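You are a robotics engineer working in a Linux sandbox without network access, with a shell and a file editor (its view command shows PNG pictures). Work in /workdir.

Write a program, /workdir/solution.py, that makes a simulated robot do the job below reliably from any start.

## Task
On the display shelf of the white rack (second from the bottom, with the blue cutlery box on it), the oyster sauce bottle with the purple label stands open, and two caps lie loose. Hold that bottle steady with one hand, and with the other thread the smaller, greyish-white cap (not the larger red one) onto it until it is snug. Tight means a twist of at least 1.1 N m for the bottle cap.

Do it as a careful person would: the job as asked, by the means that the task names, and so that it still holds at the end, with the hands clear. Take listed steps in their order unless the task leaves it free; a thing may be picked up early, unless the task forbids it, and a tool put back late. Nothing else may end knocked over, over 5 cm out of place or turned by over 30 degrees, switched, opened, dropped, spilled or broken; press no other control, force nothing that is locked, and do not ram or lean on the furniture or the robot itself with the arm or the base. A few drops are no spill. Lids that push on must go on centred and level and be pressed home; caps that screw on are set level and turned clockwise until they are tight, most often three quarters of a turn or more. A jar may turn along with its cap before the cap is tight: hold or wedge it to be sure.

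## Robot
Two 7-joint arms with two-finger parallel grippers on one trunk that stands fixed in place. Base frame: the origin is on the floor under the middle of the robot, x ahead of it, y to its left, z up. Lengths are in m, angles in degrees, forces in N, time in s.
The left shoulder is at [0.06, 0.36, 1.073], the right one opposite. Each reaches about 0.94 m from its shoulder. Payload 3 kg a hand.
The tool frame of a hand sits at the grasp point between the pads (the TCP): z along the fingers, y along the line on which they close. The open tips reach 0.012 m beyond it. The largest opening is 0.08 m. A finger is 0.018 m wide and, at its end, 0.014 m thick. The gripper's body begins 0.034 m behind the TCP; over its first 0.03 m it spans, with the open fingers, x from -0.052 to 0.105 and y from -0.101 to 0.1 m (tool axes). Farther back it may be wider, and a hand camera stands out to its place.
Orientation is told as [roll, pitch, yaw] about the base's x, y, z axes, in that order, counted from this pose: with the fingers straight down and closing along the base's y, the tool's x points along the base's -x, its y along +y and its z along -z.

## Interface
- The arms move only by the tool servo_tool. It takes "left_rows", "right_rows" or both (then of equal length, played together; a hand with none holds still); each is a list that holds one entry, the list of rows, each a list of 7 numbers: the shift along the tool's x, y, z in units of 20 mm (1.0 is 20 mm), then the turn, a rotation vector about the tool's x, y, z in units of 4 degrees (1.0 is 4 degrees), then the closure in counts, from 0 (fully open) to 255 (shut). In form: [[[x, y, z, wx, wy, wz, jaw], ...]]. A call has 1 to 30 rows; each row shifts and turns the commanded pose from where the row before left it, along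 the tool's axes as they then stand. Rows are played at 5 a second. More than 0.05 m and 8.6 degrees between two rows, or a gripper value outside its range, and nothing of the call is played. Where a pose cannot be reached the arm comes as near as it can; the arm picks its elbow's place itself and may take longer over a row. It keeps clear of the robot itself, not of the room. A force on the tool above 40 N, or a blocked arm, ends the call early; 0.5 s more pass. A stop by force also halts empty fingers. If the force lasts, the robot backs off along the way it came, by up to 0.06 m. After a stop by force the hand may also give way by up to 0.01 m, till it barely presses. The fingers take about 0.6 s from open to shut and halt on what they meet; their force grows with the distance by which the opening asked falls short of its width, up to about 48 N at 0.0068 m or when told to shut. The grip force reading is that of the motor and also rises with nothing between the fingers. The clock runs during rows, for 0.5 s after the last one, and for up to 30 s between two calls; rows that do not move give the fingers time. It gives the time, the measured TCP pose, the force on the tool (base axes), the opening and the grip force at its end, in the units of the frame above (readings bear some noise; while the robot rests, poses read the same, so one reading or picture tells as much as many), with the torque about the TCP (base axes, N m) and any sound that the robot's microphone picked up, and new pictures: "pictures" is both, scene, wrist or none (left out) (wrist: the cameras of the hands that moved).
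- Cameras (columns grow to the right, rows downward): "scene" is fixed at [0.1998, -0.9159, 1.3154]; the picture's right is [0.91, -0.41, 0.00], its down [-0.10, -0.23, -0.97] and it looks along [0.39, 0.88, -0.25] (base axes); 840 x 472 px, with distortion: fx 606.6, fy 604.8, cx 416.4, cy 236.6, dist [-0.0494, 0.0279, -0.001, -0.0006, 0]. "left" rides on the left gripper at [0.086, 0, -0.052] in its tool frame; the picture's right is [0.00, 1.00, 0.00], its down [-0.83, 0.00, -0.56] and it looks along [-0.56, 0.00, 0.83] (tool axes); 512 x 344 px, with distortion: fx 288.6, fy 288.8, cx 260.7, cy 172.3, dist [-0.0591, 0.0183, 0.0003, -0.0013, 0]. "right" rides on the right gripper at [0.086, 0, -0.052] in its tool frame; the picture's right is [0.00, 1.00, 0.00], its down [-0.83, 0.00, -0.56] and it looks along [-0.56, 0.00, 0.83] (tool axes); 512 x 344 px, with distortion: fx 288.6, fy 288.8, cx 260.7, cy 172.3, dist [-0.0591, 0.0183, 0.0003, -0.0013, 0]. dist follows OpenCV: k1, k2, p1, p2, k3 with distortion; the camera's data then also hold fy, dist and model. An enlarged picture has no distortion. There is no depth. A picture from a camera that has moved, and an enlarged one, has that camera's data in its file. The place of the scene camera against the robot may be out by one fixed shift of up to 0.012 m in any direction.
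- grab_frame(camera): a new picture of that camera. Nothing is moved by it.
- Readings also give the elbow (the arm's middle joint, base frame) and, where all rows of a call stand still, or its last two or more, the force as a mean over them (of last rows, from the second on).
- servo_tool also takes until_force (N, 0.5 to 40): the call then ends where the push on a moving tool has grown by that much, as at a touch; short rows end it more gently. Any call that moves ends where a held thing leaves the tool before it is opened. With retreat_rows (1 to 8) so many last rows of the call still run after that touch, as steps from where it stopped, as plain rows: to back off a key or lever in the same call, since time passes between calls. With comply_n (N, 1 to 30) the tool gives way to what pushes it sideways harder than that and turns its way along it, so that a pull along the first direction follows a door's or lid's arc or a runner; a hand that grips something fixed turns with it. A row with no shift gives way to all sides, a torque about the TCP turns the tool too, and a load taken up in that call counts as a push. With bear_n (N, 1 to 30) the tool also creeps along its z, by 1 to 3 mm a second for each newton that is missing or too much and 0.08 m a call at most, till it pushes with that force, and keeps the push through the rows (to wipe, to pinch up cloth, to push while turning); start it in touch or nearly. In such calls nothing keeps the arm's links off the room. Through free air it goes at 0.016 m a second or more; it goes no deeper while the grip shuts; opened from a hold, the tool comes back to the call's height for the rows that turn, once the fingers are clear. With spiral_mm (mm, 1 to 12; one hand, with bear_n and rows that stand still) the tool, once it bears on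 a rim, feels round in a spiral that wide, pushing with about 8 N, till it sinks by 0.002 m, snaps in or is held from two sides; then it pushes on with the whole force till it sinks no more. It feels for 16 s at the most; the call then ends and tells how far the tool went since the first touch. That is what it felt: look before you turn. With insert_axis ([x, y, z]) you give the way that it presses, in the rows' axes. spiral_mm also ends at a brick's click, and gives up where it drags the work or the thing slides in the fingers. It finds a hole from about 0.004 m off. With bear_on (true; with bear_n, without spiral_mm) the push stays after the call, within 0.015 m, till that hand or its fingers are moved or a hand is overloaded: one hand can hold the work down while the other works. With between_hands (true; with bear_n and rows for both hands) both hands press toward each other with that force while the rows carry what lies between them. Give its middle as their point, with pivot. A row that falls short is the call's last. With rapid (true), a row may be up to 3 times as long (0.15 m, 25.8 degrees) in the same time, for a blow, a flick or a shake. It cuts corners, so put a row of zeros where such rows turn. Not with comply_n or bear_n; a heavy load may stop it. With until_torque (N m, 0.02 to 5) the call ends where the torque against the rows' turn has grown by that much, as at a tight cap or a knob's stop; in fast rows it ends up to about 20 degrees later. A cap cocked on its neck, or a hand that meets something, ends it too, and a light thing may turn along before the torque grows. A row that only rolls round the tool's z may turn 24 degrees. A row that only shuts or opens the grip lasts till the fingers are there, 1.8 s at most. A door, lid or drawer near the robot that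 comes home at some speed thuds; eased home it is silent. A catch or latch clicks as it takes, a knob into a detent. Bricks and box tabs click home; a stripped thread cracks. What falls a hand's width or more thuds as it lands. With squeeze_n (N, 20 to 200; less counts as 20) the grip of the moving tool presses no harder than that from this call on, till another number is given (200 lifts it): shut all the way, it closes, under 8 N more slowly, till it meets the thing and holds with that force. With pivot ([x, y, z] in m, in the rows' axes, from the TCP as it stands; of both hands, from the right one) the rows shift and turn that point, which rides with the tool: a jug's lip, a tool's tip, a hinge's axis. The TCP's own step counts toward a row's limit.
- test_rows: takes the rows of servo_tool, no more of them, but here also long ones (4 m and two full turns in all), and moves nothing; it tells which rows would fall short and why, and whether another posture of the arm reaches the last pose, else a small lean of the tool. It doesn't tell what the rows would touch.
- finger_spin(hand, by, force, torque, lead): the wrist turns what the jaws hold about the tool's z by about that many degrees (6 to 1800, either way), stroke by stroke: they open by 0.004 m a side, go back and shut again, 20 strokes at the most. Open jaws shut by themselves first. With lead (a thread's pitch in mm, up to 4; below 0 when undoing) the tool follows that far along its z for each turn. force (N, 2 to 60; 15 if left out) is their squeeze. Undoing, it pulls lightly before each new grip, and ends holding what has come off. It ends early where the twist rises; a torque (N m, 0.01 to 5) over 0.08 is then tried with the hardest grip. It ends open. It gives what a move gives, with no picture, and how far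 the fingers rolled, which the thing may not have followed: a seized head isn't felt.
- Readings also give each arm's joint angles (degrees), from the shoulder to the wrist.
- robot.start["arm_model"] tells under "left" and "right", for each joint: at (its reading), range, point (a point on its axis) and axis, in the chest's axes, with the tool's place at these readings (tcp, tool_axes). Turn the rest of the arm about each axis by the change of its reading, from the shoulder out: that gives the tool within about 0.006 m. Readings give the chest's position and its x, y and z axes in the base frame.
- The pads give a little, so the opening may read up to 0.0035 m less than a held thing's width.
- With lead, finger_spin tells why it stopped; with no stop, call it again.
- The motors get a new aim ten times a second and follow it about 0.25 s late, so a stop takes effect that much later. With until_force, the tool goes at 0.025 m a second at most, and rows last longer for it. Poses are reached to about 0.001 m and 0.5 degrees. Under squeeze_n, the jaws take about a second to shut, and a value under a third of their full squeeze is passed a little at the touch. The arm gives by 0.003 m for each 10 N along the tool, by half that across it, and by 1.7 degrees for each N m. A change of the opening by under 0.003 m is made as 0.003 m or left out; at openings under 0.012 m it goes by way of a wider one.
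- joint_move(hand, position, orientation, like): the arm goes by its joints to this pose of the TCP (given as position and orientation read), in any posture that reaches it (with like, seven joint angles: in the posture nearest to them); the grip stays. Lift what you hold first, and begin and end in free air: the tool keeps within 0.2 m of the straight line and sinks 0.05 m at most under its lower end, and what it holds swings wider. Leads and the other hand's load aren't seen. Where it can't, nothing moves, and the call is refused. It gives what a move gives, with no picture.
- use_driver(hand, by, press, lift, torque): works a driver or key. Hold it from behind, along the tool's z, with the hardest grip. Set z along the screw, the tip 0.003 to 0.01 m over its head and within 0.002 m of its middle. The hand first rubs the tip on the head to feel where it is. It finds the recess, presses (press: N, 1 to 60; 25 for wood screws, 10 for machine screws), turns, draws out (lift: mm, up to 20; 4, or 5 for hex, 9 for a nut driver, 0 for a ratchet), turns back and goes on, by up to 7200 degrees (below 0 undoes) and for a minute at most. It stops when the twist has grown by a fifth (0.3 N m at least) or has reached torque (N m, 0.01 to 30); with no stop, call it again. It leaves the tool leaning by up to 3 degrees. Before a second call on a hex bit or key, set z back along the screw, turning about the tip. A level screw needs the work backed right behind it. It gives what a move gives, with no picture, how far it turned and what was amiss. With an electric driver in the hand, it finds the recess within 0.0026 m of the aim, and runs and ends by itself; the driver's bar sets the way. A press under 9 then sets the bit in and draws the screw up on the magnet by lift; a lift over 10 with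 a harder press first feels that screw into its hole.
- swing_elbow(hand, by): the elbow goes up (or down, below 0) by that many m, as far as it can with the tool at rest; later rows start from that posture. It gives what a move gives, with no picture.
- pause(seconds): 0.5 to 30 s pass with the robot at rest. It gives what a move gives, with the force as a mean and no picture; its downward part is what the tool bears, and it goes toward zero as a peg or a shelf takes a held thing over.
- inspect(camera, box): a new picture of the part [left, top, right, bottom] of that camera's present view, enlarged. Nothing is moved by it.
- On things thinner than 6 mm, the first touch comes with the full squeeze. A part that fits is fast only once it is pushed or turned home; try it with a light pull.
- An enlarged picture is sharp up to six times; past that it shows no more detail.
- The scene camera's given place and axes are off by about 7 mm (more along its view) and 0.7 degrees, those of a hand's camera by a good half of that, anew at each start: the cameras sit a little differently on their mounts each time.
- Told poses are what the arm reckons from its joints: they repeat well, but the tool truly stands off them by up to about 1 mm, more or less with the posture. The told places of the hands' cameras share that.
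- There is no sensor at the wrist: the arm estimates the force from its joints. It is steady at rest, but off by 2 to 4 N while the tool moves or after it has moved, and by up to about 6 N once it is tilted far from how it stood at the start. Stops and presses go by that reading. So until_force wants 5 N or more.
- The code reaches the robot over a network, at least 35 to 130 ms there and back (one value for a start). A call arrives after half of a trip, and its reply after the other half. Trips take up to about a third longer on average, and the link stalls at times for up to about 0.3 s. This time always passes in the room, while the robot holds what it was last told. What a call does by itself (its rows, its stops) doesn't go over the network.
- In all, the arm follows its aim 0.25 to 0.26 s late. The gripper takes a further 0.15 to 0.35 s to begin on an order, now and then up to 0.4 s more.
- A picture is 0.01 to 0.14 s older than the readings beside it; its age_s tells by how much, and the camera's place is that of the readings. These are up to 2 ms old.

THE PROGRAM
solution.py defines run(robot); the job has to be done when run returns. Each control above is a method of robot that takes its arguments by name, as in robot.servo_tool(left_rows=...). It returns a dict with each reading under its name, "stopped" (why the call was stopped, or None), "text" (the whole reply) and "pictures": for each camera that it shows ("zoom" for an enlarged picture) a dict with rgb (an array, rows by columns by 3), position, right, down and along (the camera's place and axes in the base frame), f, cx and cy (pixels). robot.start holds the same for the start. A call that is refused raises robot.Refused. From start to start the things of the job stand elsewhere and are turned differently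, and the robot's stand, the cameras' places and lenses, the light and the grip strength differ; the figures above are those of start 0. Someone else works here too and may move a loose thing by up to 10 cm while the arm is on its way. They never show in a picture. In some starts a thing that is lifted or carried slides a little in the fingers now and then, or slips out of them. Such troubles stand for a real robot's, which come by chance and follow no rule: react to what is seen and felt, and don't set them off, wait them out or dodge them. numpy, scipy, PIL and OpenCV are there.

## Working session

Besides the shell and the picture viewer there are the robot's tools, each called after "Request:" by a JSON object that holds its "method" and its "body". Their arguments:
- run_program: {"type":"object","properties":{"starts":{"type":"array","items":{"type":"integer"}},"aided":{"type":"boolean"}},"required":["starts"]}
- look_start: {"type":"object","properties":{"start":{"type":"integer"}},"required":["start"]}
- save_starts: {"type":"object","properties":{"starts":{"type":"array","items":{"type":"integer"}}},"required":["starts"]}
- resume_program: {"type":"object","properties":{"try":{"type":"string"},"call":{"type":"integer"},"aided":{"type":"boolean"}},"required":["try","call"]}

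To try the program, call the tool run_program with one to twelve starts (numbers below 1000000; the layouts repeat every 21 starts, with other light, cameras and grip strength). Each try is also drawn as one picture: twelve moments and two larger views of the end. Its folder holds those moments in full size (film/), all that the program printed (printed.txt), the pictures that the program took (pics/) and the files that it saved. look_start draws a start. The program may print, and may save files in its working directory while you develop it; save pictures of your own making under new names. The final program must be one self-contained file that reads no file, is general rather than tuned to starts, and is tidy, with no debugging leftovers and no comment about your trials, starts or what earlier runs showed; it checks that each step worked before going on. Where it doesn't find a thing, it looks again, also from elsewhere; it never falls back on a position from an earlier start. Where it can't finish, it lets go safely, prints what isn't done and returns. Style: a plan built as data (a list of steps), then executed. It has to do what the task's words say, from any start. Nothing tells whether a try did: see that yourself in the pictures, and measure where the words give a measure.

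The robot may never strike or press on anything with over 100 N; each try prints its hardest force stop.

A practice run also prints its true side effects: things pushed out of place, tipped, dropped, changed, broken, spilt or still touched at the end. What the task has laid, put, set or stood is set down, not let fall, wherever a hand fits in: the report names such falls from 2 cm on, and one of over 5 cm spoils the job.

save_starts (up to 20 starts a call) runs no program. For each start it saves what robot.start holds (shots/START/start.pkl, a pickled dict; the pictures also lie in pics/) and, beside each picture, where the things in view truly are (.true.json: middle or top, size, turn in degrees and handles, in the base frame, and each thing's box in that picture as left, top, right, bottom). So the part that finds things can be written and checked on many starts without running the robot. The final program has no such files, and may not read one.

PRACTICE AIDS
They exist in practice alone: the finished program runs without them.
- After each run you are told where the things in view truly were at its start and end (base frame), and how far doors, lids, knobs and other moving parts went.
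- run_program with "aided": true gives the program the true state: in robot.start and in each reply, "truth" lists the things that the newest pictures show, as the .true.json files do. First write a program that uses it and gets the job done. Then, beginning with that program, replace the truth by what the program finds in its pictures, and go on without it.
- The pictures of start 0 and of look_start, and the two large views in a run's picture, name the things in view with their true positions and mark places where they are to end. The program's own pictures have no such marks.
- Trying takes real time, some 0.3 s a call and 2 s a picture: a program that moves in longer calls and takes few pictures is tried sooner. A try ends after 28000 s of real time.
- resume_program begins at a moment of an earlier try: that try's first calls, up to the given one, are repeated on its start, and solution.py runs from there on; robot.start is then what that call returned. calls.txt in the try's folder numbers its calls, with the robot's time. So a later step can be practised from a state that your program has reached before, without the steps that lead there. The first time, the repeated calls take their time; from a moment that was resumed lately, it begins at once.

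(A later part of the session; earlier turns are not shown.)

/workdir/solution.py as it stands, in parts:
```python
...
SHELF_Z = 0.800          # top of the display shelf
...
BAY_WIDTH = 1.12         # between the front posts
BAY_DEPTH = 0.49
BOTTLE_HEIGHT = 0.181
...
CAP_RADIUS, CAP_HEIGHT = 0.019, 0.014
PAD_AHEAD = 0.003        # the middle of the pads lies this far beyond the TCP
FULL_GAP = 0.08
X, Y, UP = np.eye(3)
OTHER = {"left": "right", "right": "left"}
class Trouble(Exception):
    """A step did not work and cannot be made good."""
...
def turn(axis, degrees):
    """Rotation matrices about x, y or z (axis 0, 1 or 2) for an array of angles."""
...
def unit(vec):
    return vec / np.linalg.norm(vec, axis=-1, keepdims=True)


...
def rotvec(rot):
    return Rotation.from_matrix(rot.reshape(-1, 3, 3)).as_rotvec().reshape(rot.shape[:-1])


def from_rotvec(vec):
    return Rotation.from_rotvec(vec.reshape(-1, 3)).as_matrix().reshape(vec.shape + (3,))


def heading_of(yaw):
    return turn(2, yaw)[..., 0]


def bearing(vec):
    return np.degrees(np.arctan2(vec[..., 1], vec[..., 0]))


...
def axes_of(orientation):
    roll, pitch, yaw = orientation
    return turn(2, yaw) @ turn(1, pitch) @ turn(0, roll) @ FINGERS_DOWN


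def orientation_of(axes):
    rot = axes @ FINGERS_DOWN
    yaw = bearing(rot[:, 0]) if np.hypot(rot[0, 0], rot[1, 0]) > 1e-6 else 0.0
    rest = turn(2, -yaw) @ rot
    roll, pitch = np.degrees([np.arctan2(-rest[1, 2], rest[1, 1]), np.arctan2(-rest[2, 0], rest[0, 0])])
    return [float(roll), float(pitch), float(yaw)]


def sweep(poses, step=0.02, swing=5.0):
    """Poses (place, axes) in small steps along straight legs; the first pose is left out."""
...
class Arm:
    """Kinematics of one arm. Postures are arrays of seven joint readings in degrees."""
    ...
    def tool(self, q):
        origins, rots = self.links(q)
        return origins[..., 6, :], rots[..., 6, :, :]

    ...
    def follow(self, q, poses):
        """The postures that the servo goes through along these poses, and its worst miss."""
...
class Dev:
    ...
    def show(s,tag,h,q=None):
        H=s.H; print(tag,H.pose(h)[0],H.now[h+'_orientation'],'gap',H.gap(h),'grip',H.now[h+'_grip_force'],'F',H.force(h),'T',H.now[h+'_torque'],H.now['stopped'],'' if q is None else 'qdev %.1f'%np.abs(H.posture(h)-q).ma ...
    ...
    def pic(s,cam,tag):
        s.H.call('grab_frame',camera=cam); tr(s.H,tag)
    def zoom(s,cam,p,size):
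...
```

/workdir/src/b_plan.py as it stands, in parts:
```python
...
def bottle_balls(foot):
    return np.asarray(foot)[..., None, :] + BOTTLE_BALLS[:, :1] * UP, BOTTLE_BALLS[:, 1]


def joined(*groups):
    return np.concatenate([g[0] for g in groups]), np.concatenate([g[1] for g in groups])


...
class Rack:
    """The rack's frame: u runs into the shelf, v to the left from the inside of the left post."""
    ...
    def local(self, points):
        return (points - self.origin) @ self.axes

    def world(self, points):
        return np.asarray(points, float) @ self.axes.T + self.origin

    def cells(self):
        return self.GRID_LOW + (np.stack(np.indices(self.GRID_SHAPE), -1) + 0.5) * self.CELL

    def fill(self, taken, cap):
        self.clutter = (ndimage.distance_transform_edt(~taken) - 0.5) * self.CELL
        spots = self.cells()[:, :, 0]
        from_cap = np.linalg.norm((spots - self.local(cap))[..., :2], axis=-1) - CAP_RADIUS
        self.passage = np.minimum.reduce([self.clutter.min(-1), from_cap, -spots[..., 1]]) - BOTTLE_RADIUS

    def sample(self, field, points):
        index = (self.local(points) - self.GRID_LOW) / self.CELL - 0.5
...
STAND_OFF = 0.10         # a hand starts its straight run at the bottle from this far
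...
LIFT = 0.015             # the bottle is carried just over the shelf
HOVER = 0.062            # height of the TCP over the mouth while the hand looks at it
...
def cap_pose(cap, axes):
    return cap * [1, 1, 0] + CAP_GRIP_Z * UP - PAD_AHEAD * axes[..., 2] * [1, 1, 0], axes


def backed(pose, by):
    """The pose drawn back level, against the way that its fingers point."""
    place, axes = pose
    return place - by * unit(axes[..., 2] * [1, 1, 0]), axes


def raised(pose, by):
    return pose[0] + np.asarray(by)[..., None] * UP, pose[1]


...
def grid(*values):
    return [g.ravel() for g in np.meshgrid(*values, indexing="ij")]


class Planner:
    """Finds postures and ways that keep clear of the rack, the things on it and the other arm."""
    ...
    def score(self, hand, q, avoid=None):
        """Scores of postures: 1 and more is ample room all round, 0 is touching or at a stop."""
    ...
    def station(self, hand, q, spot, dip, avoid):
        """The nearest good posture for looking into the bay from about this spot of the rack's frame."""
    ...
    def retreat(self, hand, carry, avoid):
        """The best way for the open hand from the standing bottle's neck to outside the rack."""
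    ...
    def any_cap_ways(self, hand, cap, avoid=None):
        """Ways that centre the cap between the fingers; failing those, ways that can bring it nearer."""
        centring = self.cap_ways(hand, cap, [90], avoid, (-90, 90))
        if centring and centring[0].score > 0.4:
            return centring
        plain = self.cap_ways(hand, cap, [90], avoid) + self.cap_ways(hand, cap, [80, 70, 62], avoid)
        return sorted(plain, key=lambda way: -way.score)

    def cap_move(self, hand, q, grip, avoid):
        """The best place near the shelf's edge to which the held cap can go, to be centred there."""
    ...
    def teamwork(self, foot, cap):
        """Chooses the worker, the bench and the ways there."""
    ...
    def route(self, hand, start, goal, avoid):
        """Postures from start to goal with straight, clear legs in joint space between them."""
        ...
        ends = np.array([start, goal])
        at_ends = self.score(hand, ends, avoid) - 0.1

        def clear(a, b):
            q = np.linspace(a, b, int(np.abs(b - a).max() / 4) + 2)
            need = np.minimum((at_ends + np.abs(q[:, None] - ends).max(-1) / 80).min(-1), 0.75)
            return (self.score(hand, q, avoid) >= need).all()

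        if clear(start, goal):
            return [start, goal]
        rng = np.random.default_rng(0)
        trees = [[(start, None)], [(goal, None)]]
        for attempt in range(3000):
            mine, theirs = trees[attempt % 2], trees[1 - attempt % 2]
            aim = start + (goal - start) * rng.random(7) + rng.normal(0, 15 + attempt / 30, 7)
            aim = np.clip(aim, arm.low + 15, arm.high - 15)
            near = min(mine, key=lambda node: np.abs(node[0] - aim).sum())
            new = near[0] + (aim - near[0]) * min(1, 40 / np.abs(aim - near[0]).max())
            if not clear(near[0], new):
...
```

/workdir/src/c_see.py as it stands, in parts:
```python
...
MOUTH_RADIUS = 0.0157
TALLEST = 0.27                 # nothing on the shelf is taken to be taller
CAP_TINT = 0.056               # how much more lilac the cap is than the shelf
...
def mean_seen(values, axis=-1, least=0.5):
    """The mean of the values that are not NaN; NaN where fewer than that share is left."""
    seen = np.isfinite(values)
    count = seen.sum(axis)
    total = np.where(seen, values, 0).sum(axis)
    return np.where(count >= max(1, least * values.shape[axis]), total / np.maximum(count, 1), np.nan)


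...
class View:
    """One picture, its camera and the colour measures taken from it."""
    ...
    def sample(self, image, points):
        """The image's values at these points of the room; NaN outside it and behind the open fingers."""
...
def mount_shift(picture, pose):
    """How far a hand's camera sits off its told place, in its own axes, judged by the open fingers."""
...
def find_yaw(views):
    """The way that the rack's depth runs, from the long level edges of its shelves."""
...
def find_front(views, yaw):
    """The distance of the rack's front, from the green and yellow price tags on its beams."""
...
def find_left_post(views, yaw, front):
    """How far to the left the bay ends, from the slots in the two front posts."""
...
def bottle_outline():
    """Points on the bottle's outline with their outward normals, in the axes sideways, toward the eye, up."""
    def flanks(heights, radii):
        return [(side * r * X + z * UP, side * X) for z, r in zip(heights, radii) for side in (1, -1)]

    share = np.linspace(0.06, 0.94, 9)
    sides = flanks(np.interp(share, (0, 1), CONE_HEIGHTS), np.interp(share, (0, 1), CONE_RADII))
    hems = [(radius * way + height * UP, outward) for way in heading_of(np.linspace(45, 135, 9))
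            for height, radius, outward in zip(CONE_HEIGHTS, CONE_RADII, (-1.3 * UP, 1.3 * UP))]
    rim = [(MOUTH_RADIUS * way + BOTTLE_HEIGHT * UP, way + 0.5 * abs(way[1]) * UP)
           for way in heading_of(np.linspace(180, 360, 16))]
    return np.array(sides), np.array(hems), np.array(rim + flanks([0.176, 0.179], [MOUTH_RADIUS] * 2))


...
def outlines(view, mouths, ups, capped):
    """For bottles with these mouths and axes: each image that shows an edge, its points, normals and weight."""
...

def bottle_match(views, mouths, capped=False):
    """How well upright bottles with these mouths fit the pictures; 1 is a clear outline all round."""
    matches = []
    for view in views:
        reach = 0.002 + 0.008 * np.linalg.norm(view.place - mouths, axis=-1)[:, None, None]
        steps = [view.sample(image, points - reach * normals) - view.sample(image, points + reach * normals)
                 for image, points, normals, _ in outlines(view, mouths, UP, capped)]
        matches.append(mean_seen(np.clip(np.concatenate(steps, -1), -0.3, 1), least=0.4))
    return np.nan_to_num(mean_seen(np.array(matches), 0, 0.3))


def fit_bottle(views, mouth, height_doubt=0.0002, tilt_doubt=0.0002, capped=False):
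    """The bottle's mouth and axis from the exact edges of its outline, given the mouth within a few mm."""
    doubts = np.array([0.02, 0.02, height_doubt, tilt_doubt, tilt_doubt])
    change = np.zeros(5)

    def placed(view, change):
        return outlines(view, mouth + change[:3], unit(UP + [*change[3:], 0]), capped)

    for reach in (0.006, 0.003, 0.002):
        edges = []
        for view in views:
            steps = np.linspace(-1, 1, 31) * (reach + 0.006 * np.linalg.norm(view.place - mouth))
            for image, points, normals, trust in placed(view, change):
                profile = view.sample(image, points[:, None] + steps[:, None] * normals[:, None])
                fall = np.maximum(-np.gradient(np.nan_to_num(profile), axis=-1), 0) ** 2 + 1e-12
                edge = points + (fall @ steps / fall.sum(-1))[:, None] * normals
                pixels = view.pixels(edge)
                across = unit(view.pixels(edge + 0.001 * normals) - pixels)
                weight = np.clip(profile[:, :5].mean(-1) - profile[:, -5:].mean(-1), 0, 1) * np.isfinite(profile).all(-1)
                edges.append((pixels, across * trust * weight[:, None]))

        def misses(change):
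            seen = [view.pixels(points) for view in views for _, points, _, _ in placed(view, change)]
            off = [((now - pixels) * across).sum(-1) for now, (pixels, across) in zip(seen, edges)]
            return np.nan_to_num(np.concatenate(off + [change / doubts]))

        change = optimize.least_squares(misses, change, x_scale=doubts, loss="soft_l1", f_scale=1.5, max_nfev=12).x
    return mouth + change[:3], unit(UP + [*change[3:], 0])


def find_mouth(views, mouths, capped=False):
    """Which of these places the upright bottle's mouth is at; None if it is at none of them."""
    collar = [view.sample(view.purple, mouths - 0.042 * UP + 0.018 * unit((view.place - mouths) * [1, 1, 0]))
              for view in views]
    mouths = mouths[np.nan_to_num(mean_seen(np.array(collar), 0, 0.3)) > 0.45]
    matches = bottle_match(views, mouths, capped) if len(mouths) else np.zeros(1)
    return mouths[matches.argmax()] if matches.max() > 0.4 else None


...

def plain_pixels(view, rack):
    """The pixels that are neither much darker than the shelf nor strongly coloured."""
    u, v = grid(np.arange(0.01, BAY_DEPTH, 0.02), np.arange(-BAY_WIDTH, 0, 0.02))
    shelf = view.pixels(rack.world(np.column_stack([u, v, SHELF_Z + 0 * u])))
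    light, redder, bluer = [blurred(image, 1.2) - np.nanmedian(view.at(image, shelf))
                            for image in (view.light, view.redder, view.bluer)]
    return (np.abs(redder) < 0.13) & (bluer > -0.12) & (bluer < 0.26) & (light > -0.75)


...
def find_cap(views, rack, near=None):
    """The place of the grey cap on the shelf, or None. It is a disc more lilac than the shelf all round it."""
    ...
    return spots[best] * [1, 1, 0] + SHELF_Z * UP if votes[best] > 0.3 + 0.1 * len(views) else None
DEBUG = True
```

```bash
cd /workdir; python3 - <<'E'
s=open('src/c_see.py').read()
import re
s=re.sub(r"    if DEBUG:.*\n","",s).replace("DEBUG = True\n","").replace("DEBUG = True","")
s=s.replace('''def bottle_match(views, mouths, capped=False):
    """How well upright bottles with these mouths fit the pictures; 1 is a clear outline all round."""''','''def bottle_match(views, mouths, ups, capped):
    """How well bottles with these mouths and axes fit the pictures; 1 is a clear outline all round."""''')
s=s.replace("outlines(view, mouths, UP, capped)]","outlines(view, mouths, ups, capped)]")
s=s.replace('''def fit_bottle(views, mouth, height_doubt=0.0002, tilt_doubt=0.0002, capped=False):
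    """The bottle's mouth and axis from the exact edges of its outline, given the mouth within a few mm."""''','''def fit_bottle(views, mouth, up, height_doubt, tilt_doubt, capped):
    """The bottle's mouth and axis from the exact edges of its outline, given them within a few mm."""''')
s=s.replace("unit(UP + [*change[3:], 0])","unit(up + [*change[3:], 0])")
a=s.index("def find_mouth("); b=s.index("def plain_pixels(")
s=s[:a]+'''def best_bottle(views, mouths, ups, capped):
    """Which of these mouths and axes the bottle has; None if it has none of them."""
    collar = [view.sample(view.purple, mouths - 0.042 * ups + 0.018 * unit((view.place - mouths) * [1, 1, 0]))
              for view in views]
    likely = np.nan_to_num(mean_seen(np.array(collar), 0, 0.3)) > 0.45
    mouths, ups = mouths[likely], ups[likely]
    matches = bottle_match(views, mouths, ups, capped) if likely.any() else np.zeros(1)
    return (mouths[matches.argmax()], ups[matches.argmax()]) if matches.max() > 0.4 else None


def find_bottle(views, rack, capped=False):
    """The foot of the bottle that stands on the shelf, or None."""
    u, v = grid(np.arange(0, BAY_DEPTH, 0.003), np.arange(-BAY_WIDTH, 0, 0.003))
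    mouths = rack.world(np.column_stack([u, v, SHELF_Z + BOTTLE_HEIGHT + 0 * u]))
    rough = best_bottle(views, mouths, np.tile(UP, (len(u), 1)), capped)
    return rough and fit_bottle(views, *rough, 0.0002, 0.0002, capped)[0] * [1, 1, 0] + SHELF_Z * UP


def find_held_bottle(views, grip, mouth, capped):
    """The mouth and axis of the bottle that is held at the point grip with its mouth about there, or None."""
    span = np.arange(-0.036, 0.037, 0.003)
    mouths = mouth + np.column_stack(grid(span, span, span[:-6]))
    rough = best_bottle(views, mouths, unit(mouths - grip), capped)
    return rough and fit_bottle(views, *rough, 0.01, 0.1, capped)


'''+s[b:]
open('src/c_see.py','w').write(s.rstrip('\n')+'\n')

s=open('src/b_plan.py').read()
s=s.replace('''        self.clutter = (ndimage.distance_transform_edt(~taken) - 0.5) * self.CELL
        spots = self.cells()[:, :, 0]
        from_cap = np.linalg.norm((spots - self.local(cap))[..., :2], axis=-1) - CAP_RADIUS
''','''        spots = self.cells()[:, :, 0]
        from_cap = np.linalg.norm((spots - self.local(cap))[..., :2], axis=-1) - CAP_RADIUS
        taken = taken & (from_cap > 0.014)[..., None]
        self.clutter = (ndimage.distance_transform_edt(~taken) - 0.5) * self.CELL
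''')
s=s.replace('''        if clear(start, goal):
            return [start, goal]
''','''        if at_ends[1] < 0:
            return None
        if clear(start, goal):
            return [start, goal]
''')
open('src/b_plan.py','w').write(s)
E
cat > src/d_move.py <<'E'


# ---------------------------------------------------------------- driving the robot
ROW_SHIFT, ROW_TURN, MOST_ROWS = 0.02, 4.0, 30


class Hands:
    """The robot's controls, with the newest readings and each gripper's present order."""

    def __init__(self, robot):
        self.robot = robot
        self.now = dict(robot.start)
        self.jaw = {"left": 0, "right": 0}

    def call(self, control, **arguments):
        try:
            reply = getattr(self.robot, control)(**arguments)
        except self.robot.Refused as refusal:
            raise Trouble(f"{control} was refused: {refusal}") from refusal
        self.now.update(reply)
        return reply

    def pose(self, hand):
        return np.array(self.now[hand + "_position"]), axes_of(self.now[hand + "_orientation"])

    def posture(self, hand):
        return np.array(self.now[hand + "_joint angles"])

    def gap(self, hand):
        return self.now[hand + "_finger_gap"]

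    def torque(self, hand):
        return np.array(self.now[hand + "_torque"])

    def play(self, hand, rows, **options):
        """Plays rows without their jaw values; tells why the tool was stopped, if it was."""
        rows = [[float(value) for value in row] + [self.jaw[hand]] for row in rows]
        for first in range(0, len(rows), MOST_ROWS):
            stopped = self.call("servo_tool", **{hand + "_rows": [rows[first:first + MOST_ROWS]]}, **options)["stopped"]
            if stopped:
                return stopped
        return None

    def move(self, hand, poses, step=0.02, **options):
        """Moves the tool through poses in straight legs."""
        trail = [self.pose(hand)]
        trail += sweep(trail + list(poses), step)
        return self.play(hand, [[*r0.T @ (p1 - p0) / ROW_SHIFT, *np.degrees(rotvec(r0.T @ r1)) / ROW_TURN]
                                for (p0, r0), (p1, r1) in zip(trail, trail[1:])], **options)

    def roll(self, hand, degrees, step=20.0, rests=0, **options):
        """Turns the tool about its own axis, clockwise as it looks."""
        count = int(abs(degrees) / step) + 1
        return self.play(hand, [[0] * 5 + [degrees / count / ROW_TURN]] * count + [[0] * 6] * rests, **options)

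    def open(self, hand, gap=FULL_GAP):
        self.jaw[hand] = int(round(255 * (1 - gap / FULL_GAP)))
        self.play(hand, np.zeros((4, 6)))

    def shut(self, hand, squeeze=200):
        self.jaw[hand] = 255
        self.play(hand, np.zeros((6, 6)), squeeze_n=squeeze)

    def jump(self, arm, q):
        """Goes by the joints to posture q, in short legs so that the way stays as planned."""
        start = self.posture(arm.hand)
        count = int(np.abs(q - start).max() / 50) + 1
        for k in range(1, count + 1):
            like = start + (q - start) * k / count
            place, axes = arm.tool(like)
            stopped = self.call("joint_move", hand=arm.hand, position=place.tolist(),
                                orientation=orientation_of(axes), like=like.tolist())["stopped"]
            if stopped:
                return stopped
        return None
E
cat > src/e_job.py <<'E'


# ---------------------------------------------------------------- the steps of the job
HIGH, LOW = (1.2, 72), (0.93, 45)      # height and dip of a hand that looks into the bay
STATIONS = [("left", 0.42, LOW), ("right", -0.08, HIGH), ("right", -0.12, LOW), ("right", -0.25, HIGH),
            ("right", -0.42, HIGH), ("right", -0.42, LOW), ("left", 0.12, LOW), ("left", 0.08, HIGH),
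            ("left", 0.25, HIGH), ("left", 0.42, HIGH)]
GAPS = {"neck": (0.027, 0.036), "body": (0.046, 0.057), "cap": (0.033, 0.042)}
WRIST_SWEEP = (-185.0, 95.0)           # the part of the last joint's range that is used for turning
CAP_DROP = 0.014                       # a cap taken from the shelf has its lower rim this far beyond the TCP
ENTERED = 0.006                        # a cap that sinks this far past the rim is over the neck
RING = heading_of(np.arange(0, 360, 60.0))[:, :2]
HOPS = 0.0013 * np.concatenate([[[0, 0]], RING, [[0, 0]], RING + np.roll(RING, 1, 0), 2 * RING])
TIGHT, AMPLY_TIGHT = 1.1, 1.4          # N m
CAPPED_GRIP = 0.004                    # the capped bottle is taken this much higher than the open one


def angle_between(a, b):
    return np.degrees(np.arctan2(np.linalg.norm(np.cross(a, b)), a @ b))


def swing_onto(a, b):
    """The shortest rotation that turns the direction a into b."""
    return from_rotvec(np.cross(a, b) / np.sinc(angle_between(a, b) / 180))


class Job:
    """What is known about the room and the work so far, and the steps that do the work."""

    def __init__(self, robot):
        self.hands = Hands(robot)
        self.arms = {hand: Arm(hand, robot.start) for hand in OTHER}
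        pictures = robot.start["pictures"]
        self.shifts = {hand: mount_shift(pictures[hand], self.hands.pose(hand)) for hand in OTHER}
        self.views = [View(pictures[hand], self.shifts[hand]) for hand in OTHER]
        self.scene = View(pictures["scene"], fingers=False)
        self.rack = self.planner = self.team = self.worker = self.holder = None
        self.foot = self.cap = None            # where the bottle and the cap were found on the shelf
        self.bottle_is = self.cap_is = "on the shelf"
        self.in_holder = None                  # the bottle's mouth and axis in the holder's tool frame
        self.cap_way = self.entry = None
        self.way_back = []                     # poses by which the worker came to where it is
        self.surveys = 0

    # ------------------------------------------------------------ moving and looking
    def look(self, hand):
        return View(self.hands.call("grab_frame", camera=hand)["pictures"][hand], self.shifts[hand])

    def holds(self, hand, part):
        return GAPS[part][0] < self.hands.gap(hand) < GAPS[part][1]

    def mouth(self):
        """The held bottle's mouth and axis."""
        place, axes = self.hands.pose(self.holder)
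        return place + axes @ self.in_holder[0], axes @ self.in_holder[1]

    def note_mouth(self, mouth, up):
        place, axes = self.hands.pose(self.holder)
        self.in_holder = (mouth - place) @ axes, up @ axes

    def obstacles(self, hand, other_posture=None):
        """The other arm, and the bottle if that arm holds it."""
        other = OTHER[hand]
        body = self.planner.body(other, self.hands.posture(other) if other_posture is None else other_posture)
        if self.bottle_is == "in the holder":
            return joined(body, bottle_balls(self.mouth()[0] - BOTTLE_HEIGHT * UP))
        return body

    def path(self, hand, q, other_posture=None):
        return self.planner.route(hand, self.hands.posture(hand), q, self.obstacles(hand, other_posture))

    def travel(self, hand, path):
        if path is None:
            raise Trouble(f"the {hand} arm has no clear way")
        for q in path[1:]:
            stopped = self.hands.jump(self.arms[hand], q)
            if stopped:
                raise Trouble(stopped)

    def glide(self, hand, poses, step=0.02):
        stopped = self.hands.move(hand, poses, step)
        if stopped or np.linalg.norm(self.hands.pose(hand)[0] - poses[-1][0]) > 0.006:
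            raise Trouble(stopped or f"the {hand} hand fell short of its aim")

    def advance(self, poses, step=0.02):
        """Moves the worker on, keeping note of the way back."""
        before = [self.hands.pose(self.worker)] + list(poses[:-1])
        try:
            self.glide(self.worker, poses, step)
        except Trouble:
            here = self.hands.pose(self.worker)[0]
            before = before[:1 + np.argmin([np.linalg.norm(place - here) for place, _ in before])]
            raise
        finally:
            self.way_back = before[::-1] + self.way_back

    def withdraw(self):
        """Takes the worker back the way it came."""
        way, self.way_back = self.way_back, []
        if way:
            self.glide(self.worker, way)

    def tour(self, hands):
        """Pictures of the bay from stations before it; each new tour stands a little elsewhere."""
        aside = (0, 0.07, -0.07)[self.surveys % 3]
        self.surveys += 1
        views = []
        for hand, across, (height, dip) in STATIONS:
            hand = hand if hand in hands else OTHER[hand]
            spot = self.rack.axes @ [self.rack.origin @ self.rack.axes[:, 0] - 0.1, across + aside, height]
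            q = self.planner.station(hand, self.hands.posture(hand), spot, dip, self.obstacles(hand))
            path = None if q is None else self.path(hand, q)
            if path:
                self.travel(hand, path)
                views.append(self.look(hand))
        if len(views) < 2:
            raise Trouble("there is no room to look at the shelf")
        return views

    def wrist_room(self, way):
        """How far the worker's wrist can still roll: clockwise for way 1, back for way -1."""
        mirror = self.arms[self.worker].mirror
        return mirror * (WRIST_SWEEP[int(way * mirror > 0)] - self.hands.posture(self.worker)[6])

    # ------------------------------------------------------------ finding
    def find_rack(self):
        yaw = find_yaw(self.views)
        front = find_front(self.views + [self.scene], yaw)
        if front is None:
            for hand in OTHER:
                place, axes = self.hands.pose(hand)
                self.glide(hand, [(place - 0.04 * X, axes @ turn(2, -25 * self.arms[hand].mirror))])
                self.views.append(self.look(hand))
            raise Trouble("the rack's front was not seen")
        self.rack = Rack(yaw, front, 5.0)
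        self.planner = Planner(self.arms, self.rack)

    def back_off(self):
        """Draws each hand straight away from the rack till it has room to move freely."""
        for hand in OTHER:
            q, (place, axes) = self.hands.posture(hand), self.hands.pose(hand)
            way = [(place - by * self.rack.axes[:, 0], axes) for by in np.arange(0, 0.13, 0.02)]
            trail, _ = self.arms[hand].follow(q, way)
            best = np.minimum(self.planner.score(hand, trail[1:], self.obstacles(hand)), 1.3).argmax()
            if best:
                self.glide(hand, [way[best]])

    def survey(self):
        self.withdraw()
        views = self.tour(OTHER)
        yaw = find_yaw(views)
        front = find_front(views, yaw)
        left = None if front is None else find_left_post(views + [self.scene], yaw, front)
        if left is None:
            raise Trouble("the rack's posts were not seen")
        rack = Rack(yaw, front, left)
        self.foot, self.cap = find_bottle(views, rack), find_cap(views, rack)
        if self.foot is None or self.cap is None:
            raise Trouble(f"the {'bottle' if self.foot is None else 'grey cap'} was not seen on the shelf")
        rack.fill(find_clutter(views, rack, self.foot), self.cap)
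        self.rack, self.planner = rack, Planner(self.arms, rack)

    # ------------------------------------------------------------ the bottle
    def take_places(self):
        team = self.planner.teamwork(self.foot, self.cap)
        if team is None:
            raise Trouble("no way was found to bring the bottle out")
        self.team, self.worker, self.holder = team, team.worker, team.holder
        waiting = team.hold.away[-1]
        self.entry = self.planner.retreat(self.worker, team.carry, self.planner.body(self.holder, waiting))
        goals = {self.holder: waiting, self.worker: self.entry.q}
        for first in goals:
            paths = self.path(first, goals[first]), self.path(OTHER[first], goals[OTHER[first]], goals[first])
            if all(paths):
                break
        self.travel(first, paths[0] if all(paths) else None)
        self.travel(OTHER[first], paths[1])

    def reach_bottle(self):
        """Goes up to the bottle's neck in short stages, looking each time whether it still stands there."""
        poses = self.team.carry.poses
        grip = poses[0]
        way = sweep(self.entry.poses[::-1] + [backed(grip, STAND_OFF), backed(grip, 0.05)])
        views = []
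        while way:
            limit = min(np.linalg.norm(self.hands.pose(self.worker)[0] - grip[0]), 0.3) - 0.055
            count = max(1, next((k for k, pose in enumerate(way) if np.linalg.norm(pose[0] - grip[0]) < limit), len(way)))
            self.advance(way[:count])
            way = way[count:]
            views.append(self.look(self.worker))
            seen = find_bottle(views[-1:], self.rack)
            if seen is None and not way or seen is not None and np.linalg.norm(seen - self.foot) > 0.022:
                raise Trouble("the bottle is no longer where it was")
        shift, self.foot = seen - self.foot, seen
        poses[:-1] = [(place + shift, axes) for place, axes in poses[:-1]]
        self.advance([backed(poses[0], 0.04), poses[0]], 0.01)

    def bring_bottle(self):
        poses = self.team.carry.poses
        self.hands.shut(self.worker)
        if not self.holds(self.worker, "neck"):
            self.hands.open(self.worker)
            raise Trouble("the fingers did not find the bottle's neck")
        self.hands.move(self.worker, poses[1:2], 0.005)
        if not self.holds(self.worker, "neck"):
            self.hands.open(self.worker)
            raise Trouble("the bottle slipped from the fingers")
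        self.bottle_is, self.way_back = "in the worker", []
        self.advance(poses[2:])

    def hand_over(self):
        hold, neck = self.team.hold.pose, self.team.carry.poses[-1]
        self.glide(self.holder, [hold], 0.01)
        self.hands.shut(self.holder)
        if not self.holds(self.holder, "body"):
            self.hands.open(self.holder)
            self.glide(self.holder, [backed(hold, STAND_OFF)])
            raise Trouble("the holding hand did not get the bottle")
        self.note_mouth(self.team.bench + BOTTLE_HEIGHT * UP, UP)
        self.hands.open(self.worker)
        self.bottle_is, self.way_back = "in the holder", []
        self.glide(self.worker, [backed(neck, STAND_OFF)])

    def hover(self):
        """Brings the upright worker over the held bottle."""
        mouth = self.team.bench + BOTTLE_HEIGHT * UP
        place, axes = self.hands.pose(self.worker)
        if axes[2, 2] > -0.98 or np.linalg.norm(place - mouth) > 0.1:
            self.travel(self.worker, self.path(self.worker, self.team.screw.q))
        place, axes = self.hands.pose(self.worker)
        axes = swing_onto(axes[:, 2], -UP) @ axes
        self.glide(self.worker, [(place * [1, 1, 0] + (mouth + HOVER) * UP, axes), (mouth + HOVER * UP, axes)], 0.01)
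        self.way_back = []

    def true_up(self):
        """Measures the held bottle from four sides and has the holder stand it upright at the bench."""
        aim = self.team.bench + BOTTLE_HEIGHT * UP
        for _ in range(3):
            self.hover()
            views = []
            for share in (None, 1 / 3, 1 / 2, 1):
                self.hands.roll(self.worker, self.wrist_room(1) if share is None else share * self.wrist_room(-1), rests=2)
                views.append(self.look(self.worker))
            place, axes = self.hands.pose(self.holder)
            seen = find_held_bottle(views, place + PAD_AHEAD * axes[:, 2], self.mouth()[0], self.cap_is == "on the bottle")
            if seen is None:
                raise Trouble("the held bottle was not seen")
            self.note_mouth(*seen)
            mouth, up = seen
            if angle_between(up, UP) < 2 and np.linalg.norm(mouth - aim) < 0.005:
                return
            swing = swing_onto(up, UP)
            self.glide(self.holder, [(aim - swing @ (mouth - place), swing @ axes)], 0.005)
        raise Trouble("the bottle does not stay upright in the holding hand")

    # ------------------------------------------------------------ the cap
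    def seek_cap(self):
        """Looks for the cap anew, unless its place is known."""
        self.withdraw()
        if self.cap is None:
            self.cap = find_cap(self.tour([self.worker]), self.rack)
        if self.cap is None:
            raise Trouble("the grey cap was not seen on the shelf")

    def reach_cap(self):
        """Goes over the cap and looks at it; gives the pose in which to grip it."""
        cap, self.cap = self.cap, None
        for way in self.planner.any_cap_ways(self.worker, cap, self.obstacles(self.worker)):
            path = self.path(self.worker, way.q)
            if path:
                break
        else:
            raise Trouble("no way was found to the cap")
        self.cap_way = way
        self.travel(self.worker, path)
        self.advance(way.poses[-2:0:-1])
        seen = find_cap([self.look(self.worker)], self.rack, cap)
        if seen is None or np.linalg.norm(seen - cap) > 0.02:
            raise Trouble("the cap is no longer where it was")
        return cap_pose(seen, way.poses[0][1])

    def pinch_cap(self):
        self.hands.shut(self.worker, 20)
        if not self.holds(self.worker, "cap"):
            self.hands.open(self.worker)
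            raise Trouble("the fingers did not get the cap")

    def take_cap(self):
        """Takes the cap after two grips at right angles, which bring it onto the tool's axis."""
        grip = self.reach_cap()
        quarter, avoid = self.cap_way.quarter, self.obstacles(self.worker)
        nearer = None if quarter else self.planner.cap_move(self.worker, self.hands.posture(self.worker), grip, avoid)
        if nearer is None and grip[1][2, 2] > -0.999:
            raise Trouble("the cap cannot be taken level")
        self.advance([raised(grip, 0.03)], 0.01)
        self.glide(self.worker, [grip], 0.01)
        self.way_back.insert(0, raised(grip, 0.03))
        if quarter:
            self.hands.roll(self.worker, quarter)
            self.pinch_cap()
            self.hands.open(self.worker, 0.06)
            self.hands.roll(self.worker, -quarter)
        self.pinch_cap()
        if nearer is not None:
            there = cap_pose(nearer, grip[1])
            self.hands.move(self.worker, [raised(grip, 0.02), raised(there, 0.02), there], 0.01)
            self.hands.open(self.worker)
            self.way_back = [raised(there, 0.035)] + self.cap_way.poses[2:]
            self.cap = nearer
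            self.withdraw()
            return self.take_cap()
        self.cap_way.poses[0], self.cap_is = grip, "in the worker"
        self.withdraw()
        self.check_cap()

    def check_cap(self):
        if not self.holds(self.worker, "cap"):
            self.cap_is = "on the shelf"
            self.hands.open(self.worker)
            raise Trouble("the cap slipped from the fingers")

    def over_mouth(self, height, offset=(0, 0)):
        """The worker's pose on the bottle's axis, this high over the mouth."""
        mouth, up = self.mouth()
        axes = self.hands.pose(self.worker)[1]
        axes = swing_onto(axes[:, 2], -up) @ axes
        return mouth + height * up + axes[:, :2] @ offset, axes

    def set_cap(self):
        """Lowers the cap onto the mouth; where it lands on the rim, lifts it and tries a little aside."""
        self.check_cap()
        depths = []
        for offset in HOPS:
            self.glide(self.worker, [self.over_mouth(CAP_DROP + 0.006, offset)], 0.01)
            self.hands.move(self.worker, [self.over_mouth(CAP_DROP - 0.016, offset)], 0.002, until_force=6)
            self.check_cap()
            mouth, up = self.mouth()
            depth = CAP_DROP - (self.hands.pose(self.worker)[0] - mouth) @ up
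            if depth > (np.median(depths) if len(depths) > 2 else 0.0005) + ENTERED:
                self.cap_is = "on the bottle"
                return
            depths.append(depth)
            self.glide(self.worker, [self.over_mouth(CAP_DROP + 0.006, offset)], 0.005)
        raise Trouble("the cap does not go over the neck")

    def regrip(self, roll, squeeze):
        self.hands.open(self.worker, 0.05)
        self.hands.roll(self.worker, roll)
        self.glide(self.worker, [self.over_mouth(0)], 0.005)
        self.hands.shut(self.worker, squeeze)
        if not self.holds(self.worker, "cap"):
            raise Trouble("the fingers did not get the cap on the bottle")

    def run_down(self):
        """Turns the cap clockwise under a light push till it meets its seat."""
        for _ in range(6):
            if self.hands.roll(self.worker, self.wrist_room(1), 10, bear_n=5, until_torque=0.35):
                return
            self.regrip(self.wrist_room(-1), 20)
        raise Trouble("the cap turns without end")

    def twist(self):
        """The twist between the hands about the bottle's axis."""
        return (self.hands.torque(self.worker) - self.hands.torque(self.holder)) @ self.mouth()[1] / 2

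    def tighten(self):
        """Turns the cap in short strokes of the hardest grip, closing along the holder's fingers."""
        peaks = []
        while len(peaks) < 14 and sum(peak > 0.6 for peak in peaks) < 4:
            across = bearing(self.hands.pose(self.worker)[1][:, 1]) - bearing(self.hands.pose(self.holder)[1][:, 2])
            rolls = (across - 25) % 180 + np.arange(-360, 181, 180)
            fitting = rolls[(rolls > self.wrist_room(-1) - 5) & (rolls < self.wrist_room(1) - 50)]
            self.regrip(min(fitting, key=abs), 200)
            twists = []
            while len(twists) < 13 and self.holds(self.worker, "cap"):
                self.hands.roll(self.worker, 4, rests=2)
                twists.append(self.twist())
                if twists[-1] > AMPLY_TIGHT:
                    return
            peaks.append(max(twists))
        if max(peaks) < TIGHT:
            raise Trouble(f"the twist reached only {max(peaks):.2f} N m")

    # ------------------------------------------------------------ putting things back
    def free_worker(self):
        """Lets go of the cap: on the bottle, or else back on the shelf."""
        self.withdraw()
        if self.cap_is == "in the worker":
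            self.travel(self.worker, self.path(self.worker, self.cap_way.q))
            self.advance(self.cap_way.poses[-2::-1])
            self.cap_is = "on the shelf"
        if self.bottle_is == "in the holder":
            self.hands.open(self.worker)
            self.withdraw()

    def take_back(self):
        if self.bottle_is != "in the holder":
            return
        self.true_up()
        capped = self.cap_is == "on the bottle"
        neck = raised(self.team.carry.poses[-1], CAPPED_GRIP * capped)
        self.travel(self.worker, self.path(self.worker, self.team.carry.away[-1]))
        self.advance([backed(neck, 0.05), neck], 0.01)
        self.hands.shut(self.worker)
        if not self.holds(self.worker, "cap" if capped else "neck"):
            self.hands.open(self.worker)
            raise Trouble("the working hand did not get the bottle back")
        self.hands.open(self.holder)
        self.bottle_is = "in the worker"
        self.way_back = [raised(pose, CAPPED_GRIP * capped) for pose in self.team.carry.poses[-2:0:-1]]
        self.glide(self.holder, [backed(self.hands.pose(self.holder), STAND_OFF)])

    def stand_back(self):
        if self.bottle_is != "in the worker":
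            return
        self.withdraw()
        self.hands.move(self.worker, [raised(self.hands.pose(self.worker), -LIFT - 0.006)], 0.002, until_force=8)
        self.hands.open(self.worker)
        self.bottle_is = "on the shelf"
        self.glide(self.worker, [backed(self.hands.pose(self.worker), STAND_OFF)], 0.01)
        self.way_back = list(self.entry.poses)
        if find_bottle([self.look(self.worker)], self.rack, capped=True) is None:
            raise Trouble("the bottle was not seen standing")


# Each step: what it does, how, and the step from which to try again if it fails.
WORK = [("find the rack", Job.find_rack, "find the rack"),
        ("draw the hands back from the rack", Job.back_off, None),
        ("find the bottle and the cap", Job.survey, "find the bottle and the cap"),
        ("bring the arms into place", Job.take_places, "find the bottle and the cap"),
        ("reach for the bottle", Job.reach_bottle, "find the bottle and the cap"),
        ("bring the bottle out", Job.bring_bottle, "find the bottle and the cap"),
        ("hold the bottle steady", Job.hand_over, "hold the bottle steady"),
        ("find the cap", Job.seek_cap, "find the cap"),
        ("pick up the cap", Job.take_cap, "find the cap"),
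        ("hold the bottle upright under the cap", Job.true_up, "hold the bottle upright under the cap"),
        ("set the cap on the bottle", Job.set_cap, "hold the bottle upright under the cap"),
        ("run the cap down its thread", Job.run_down, None),
        ("tighten the cap", Job.tighten, None)]
TIDYING = [("let go of the cap", Job.free_worker, "let go of the cap"),
           ("take the bottle back", Job.take_back, "let go of the cap"),
           ("stand the bottle in its place", Job.stand_back, None),
           ("take the hands clear", Job.withdraw, None)]
MOST_SETBACKS = 7


def execute(job, steps):
    """Does the steps in their order; gives the names of those that are not done."""
    names = [name for name, _, _ in steps]
    index = setbacks = 0
    while index < len(steps):
        name, action, again = steps[index]
        try:
            action(job)
            index += 1
        except Trouble as trouble:
            print(f"Could not {name}: {trouble}")
            setbacks += 1
            if again is None or setbacks > MOST_SETBACKS:
                break
            index = names.index(again)
    return names[index:]


def run(robot):
    job = Job(robot)
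    undone = execute(job, WORK) + execute(job, TIDYING)
    print("Not done: " + "; ".join(undone) if undone else "The cap is tight and the bottle stands in its place.")
E
cat > dev/trace.py <<'E'


# ======== dev only
import pickle, time, sys
np.set_printoptions(suppress=True,linewidth=200,precision=4)
_LOG=open('log.txt','w'); _J=[None]; _last=[None]
def _log(*a): print(*a,file=_LOG,flush=True)
def _truth(H,name):
    t=[t for t in H.now.get('truth',[]) if t['name']==name and t['centre'][2]<1.15]
    return t[0] if t else None
def _tr(H):
    b,c=_truth(H,'oyster sauce bottle'),_truth(H,'bottle cap')
    return 'b %s c %s'%(b and (b['centre'],b['yaw'],b['tilt']),c and (c['centre'],c['yaw'],c['tilt']))
_call=Hands.call; _n=[0]
def call(self,control,**a):
    r=_call(self,control,**a); _n[0]+=1; J=_J[0]
    h=a.get('hand') or a.get('camera') or ('left' if 'left_rows' in a else 'right')
    opts={k:v for k,v in a.items() if k not in('left_rows','right_rows','hand','camera','position','orientation','like')}
    extra=''
    if h in OTHER:
        if J and J.planner: extra=' sc %.2f'%J.planner.score(h,self.posture(h),J.planner.body(OTHER[h],self.posture(OTHER[h])))
        if 'like' in a: extra+=' qdev %.0f'%np.abs(self.posture(h)-a['like']).max()
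        _log('%3d t%.0f %s %s%s'%(_n[0],self.now['clock'],control[:5],h[0],opts or ''),self.pose(h)[0],'gap %.4f/%.4f g%.0f'%(self.gap(h),self.gap(OTHER[h]),self.now[h+'_grip_force']),'F',np.array(self.now[h+'_contact_force']),'Tz %.2f/%.2f'%(self.torque(h)[2],self.torque(OTHER[h])[2]),'q7 %.0f'%self.posture(h)[6]+extra,_tr(self),(r['stopped'] or '')[:70],*[l[:120] for l in r['text'].split('\n') if 'reach' in l or 'sound' in l or 'heard' in l])
    return r
Hands.call=call
def _wrap(name,action):
    def f(job):
        _J[0]=job; _log('==',name); t=time.process_time()
        try: action(job)
        except Trouble as e: _log('!! TROUBLE',e); raise
        finally:
            if action is Job.survey and job.foot is not None: _log('   rack',job.rack.yaw,job.rack.origin@job.rack.axes,'foot',job.foot,'cap',job.cap)
            if action is Job.take_places and job.team: T=job.team; _log('   team',T.worker,'%.2f'%T.score,T.bench,'carry %.2f dip %d legs %d entry %.2f cap %.2f q %d'%(T.carry.score,T.carry.dip,len(T.carry.poses),job.entry.score,T.cap.score,T.cap.quarter))
            if action is Job.reach_bottle: _log('   foot',job.foot)
            _log('   cpu %.1f'%(time.process_time()-t))
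    return f
WORK=[(n,_wrap(n,a),g) for n,a,g in WORK]; TIDYING=[(n,_wrap(n,a),g) for n,a,g in TIDYING]
def _spy(name,show):
    fn=globals()[name]
    def f(*a,**k):
        r=fn(*a,**k); _log('   '+name,None if r is None else show(r)); return r
    globals()[name]=f
_spy('find_bottle',lambda r:r); _spy('find_cap',lambda r:r); _spy('find_held_bottle',lambda r:(r[0],np.degrees(r[1][:2]).round(1)))
_fc=find_clutter
def find_clutter(views,rack,foot):
    r=_fc(views,rack,foot); J=_J[0]
    pickle.dump(dict(taken=np.packbits(r),yaw=rack.yaw,origin=rack.origin,foot=foot,cap=J.cap,shifts=J.shifts,truth=J.hands.now.get('truth'),q={h:J.hands.posture(h) for h in OTHER}),open('survey%d.pkl'%J.surveys,'wb')); return r
_tw=Job.twist
def twist(self):
    r=_tw(self); _log('   twist %.2f'%r); return r
Job.twist=twist
E
cat > dev/mk.sh <<'E'
#!/bin/bash
# usage: mk.sh [dev files...]
cd /workdir; cat src/[a-e]_*.py > solution.py; for f in "$@"; do cat dev/$f >> solution.py; done; python3 -c "import ast;ast.parse(open('/workdir/solution.py').read())"
E
dev/mk.sh trace.py; python3 -m pyflakes solution.py 2>&1 | head
```

```text
python3.13: No module named pyflakes
```

Request:
{"method": "run_program", "body": {"starts": [5], "aided": true}}

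```text
start 5: the program ran to its end; ended at 347 s after 240 calls; force stops 0; side effects: oyster was pushed out of place; oyster is still touched; picture: runs/019_start5/film.png
truly, at the start (base frame, m): oyster sauce bottle middle [0.859, -0.056, 0.89], turned 44.0 degrees; magnetic price tag middle [0.647, -0.254, 1.215], turned -90.0 degrees; magnetic price tag middle [0.647, 0.15, 1.215], turned -90.0 degrees; magnetic price tag middle [0.647, -0.086, 1.215], turned -90.0 degrees; magnetic price tag middle [0.647, 0.032, 1.215], turned -90.0 degrees; magnetic price tag middle [0.647, -0.44, 1.215], turned -90.0 degrees; oyster sauce bottle middle [0.736, -0.208, 1.326], turned -100.0 degrees; oyster sauce bottle middle [0.733, -0.321, 1.326], turned -89.0 degrees; sugar jar middle [0.738, -0.441, 1.283], turned -88.0 degrees; rice vinegar bottle middle [0.734, -0.09, 1.357], turned -77.0 degrees; light soy sauce bottle middle [0.735, 0.146, 1.357], turned -77.0 degrees; dark soy sauce bottle middle [0.738, 0.034, 1.357], turned -89.0 degrees; magnetic price tag middle [0.647, -0.558, 1.215], turned -90.0 degrees; sugar jar middle [0.848, -0.438, 1.283], turned -90.0 degrees; rice vinegar bottle middle [0.842, -0.09, 1.357], turned -87.0 degrees; jar lid middle [0.848, -0.438, 1.324], turned -90.0 degrees
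truly, at the end (base frame, m): oyster sauce bottle middle [0.45, 0.101, 0.932], turned 83.0 degrees; bottle cap middle [0.449, 0.1, 1.019], turned 74.0 degrees; magnetic price tag middle [0.647, 0.15, 1.215], turned -90.0 degrees; magnetic price tag middle [0.647, -0.048, 0.772], turned -90.0 degrees; light soy sauce bottle middle [0.735, 0.146, 1.357], turned -77.0 degrees; dark soy sauce bottle middle [0.738, 0.034, 1.357], turned -89.0 degrees; display cutlery box lid middle [0.836, 0.175, 0.868], turned to -0.0 degrees (shut 0.0, open 110.0); cutlery box middle [0.836, 0.176, 0.831], turned -86.0 degrees
truly, parts that move: display cutlery box lid turns from 0 (shut) to 110 (open) degrees: -0 at the start, -0 to -0 on the way, -0 at the end
Could not take the bottle back: the held bottle was not seen
Could not take the bottle back: the held bottle was not seen
Could not take the bottle back: the held bottle was not seen
Could not take the bottle back: the held bottle was not seen
Could not take the bottle back: the held bottle was not seen
Could not take the bottle back: the held bottle was not seen
Could not take the bottle back: the held bottle was not seen
Could not take the bottle back: the held bottle was not seen
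Not done: take the bottle back; stand the bottle in its place; take the hands clear
```

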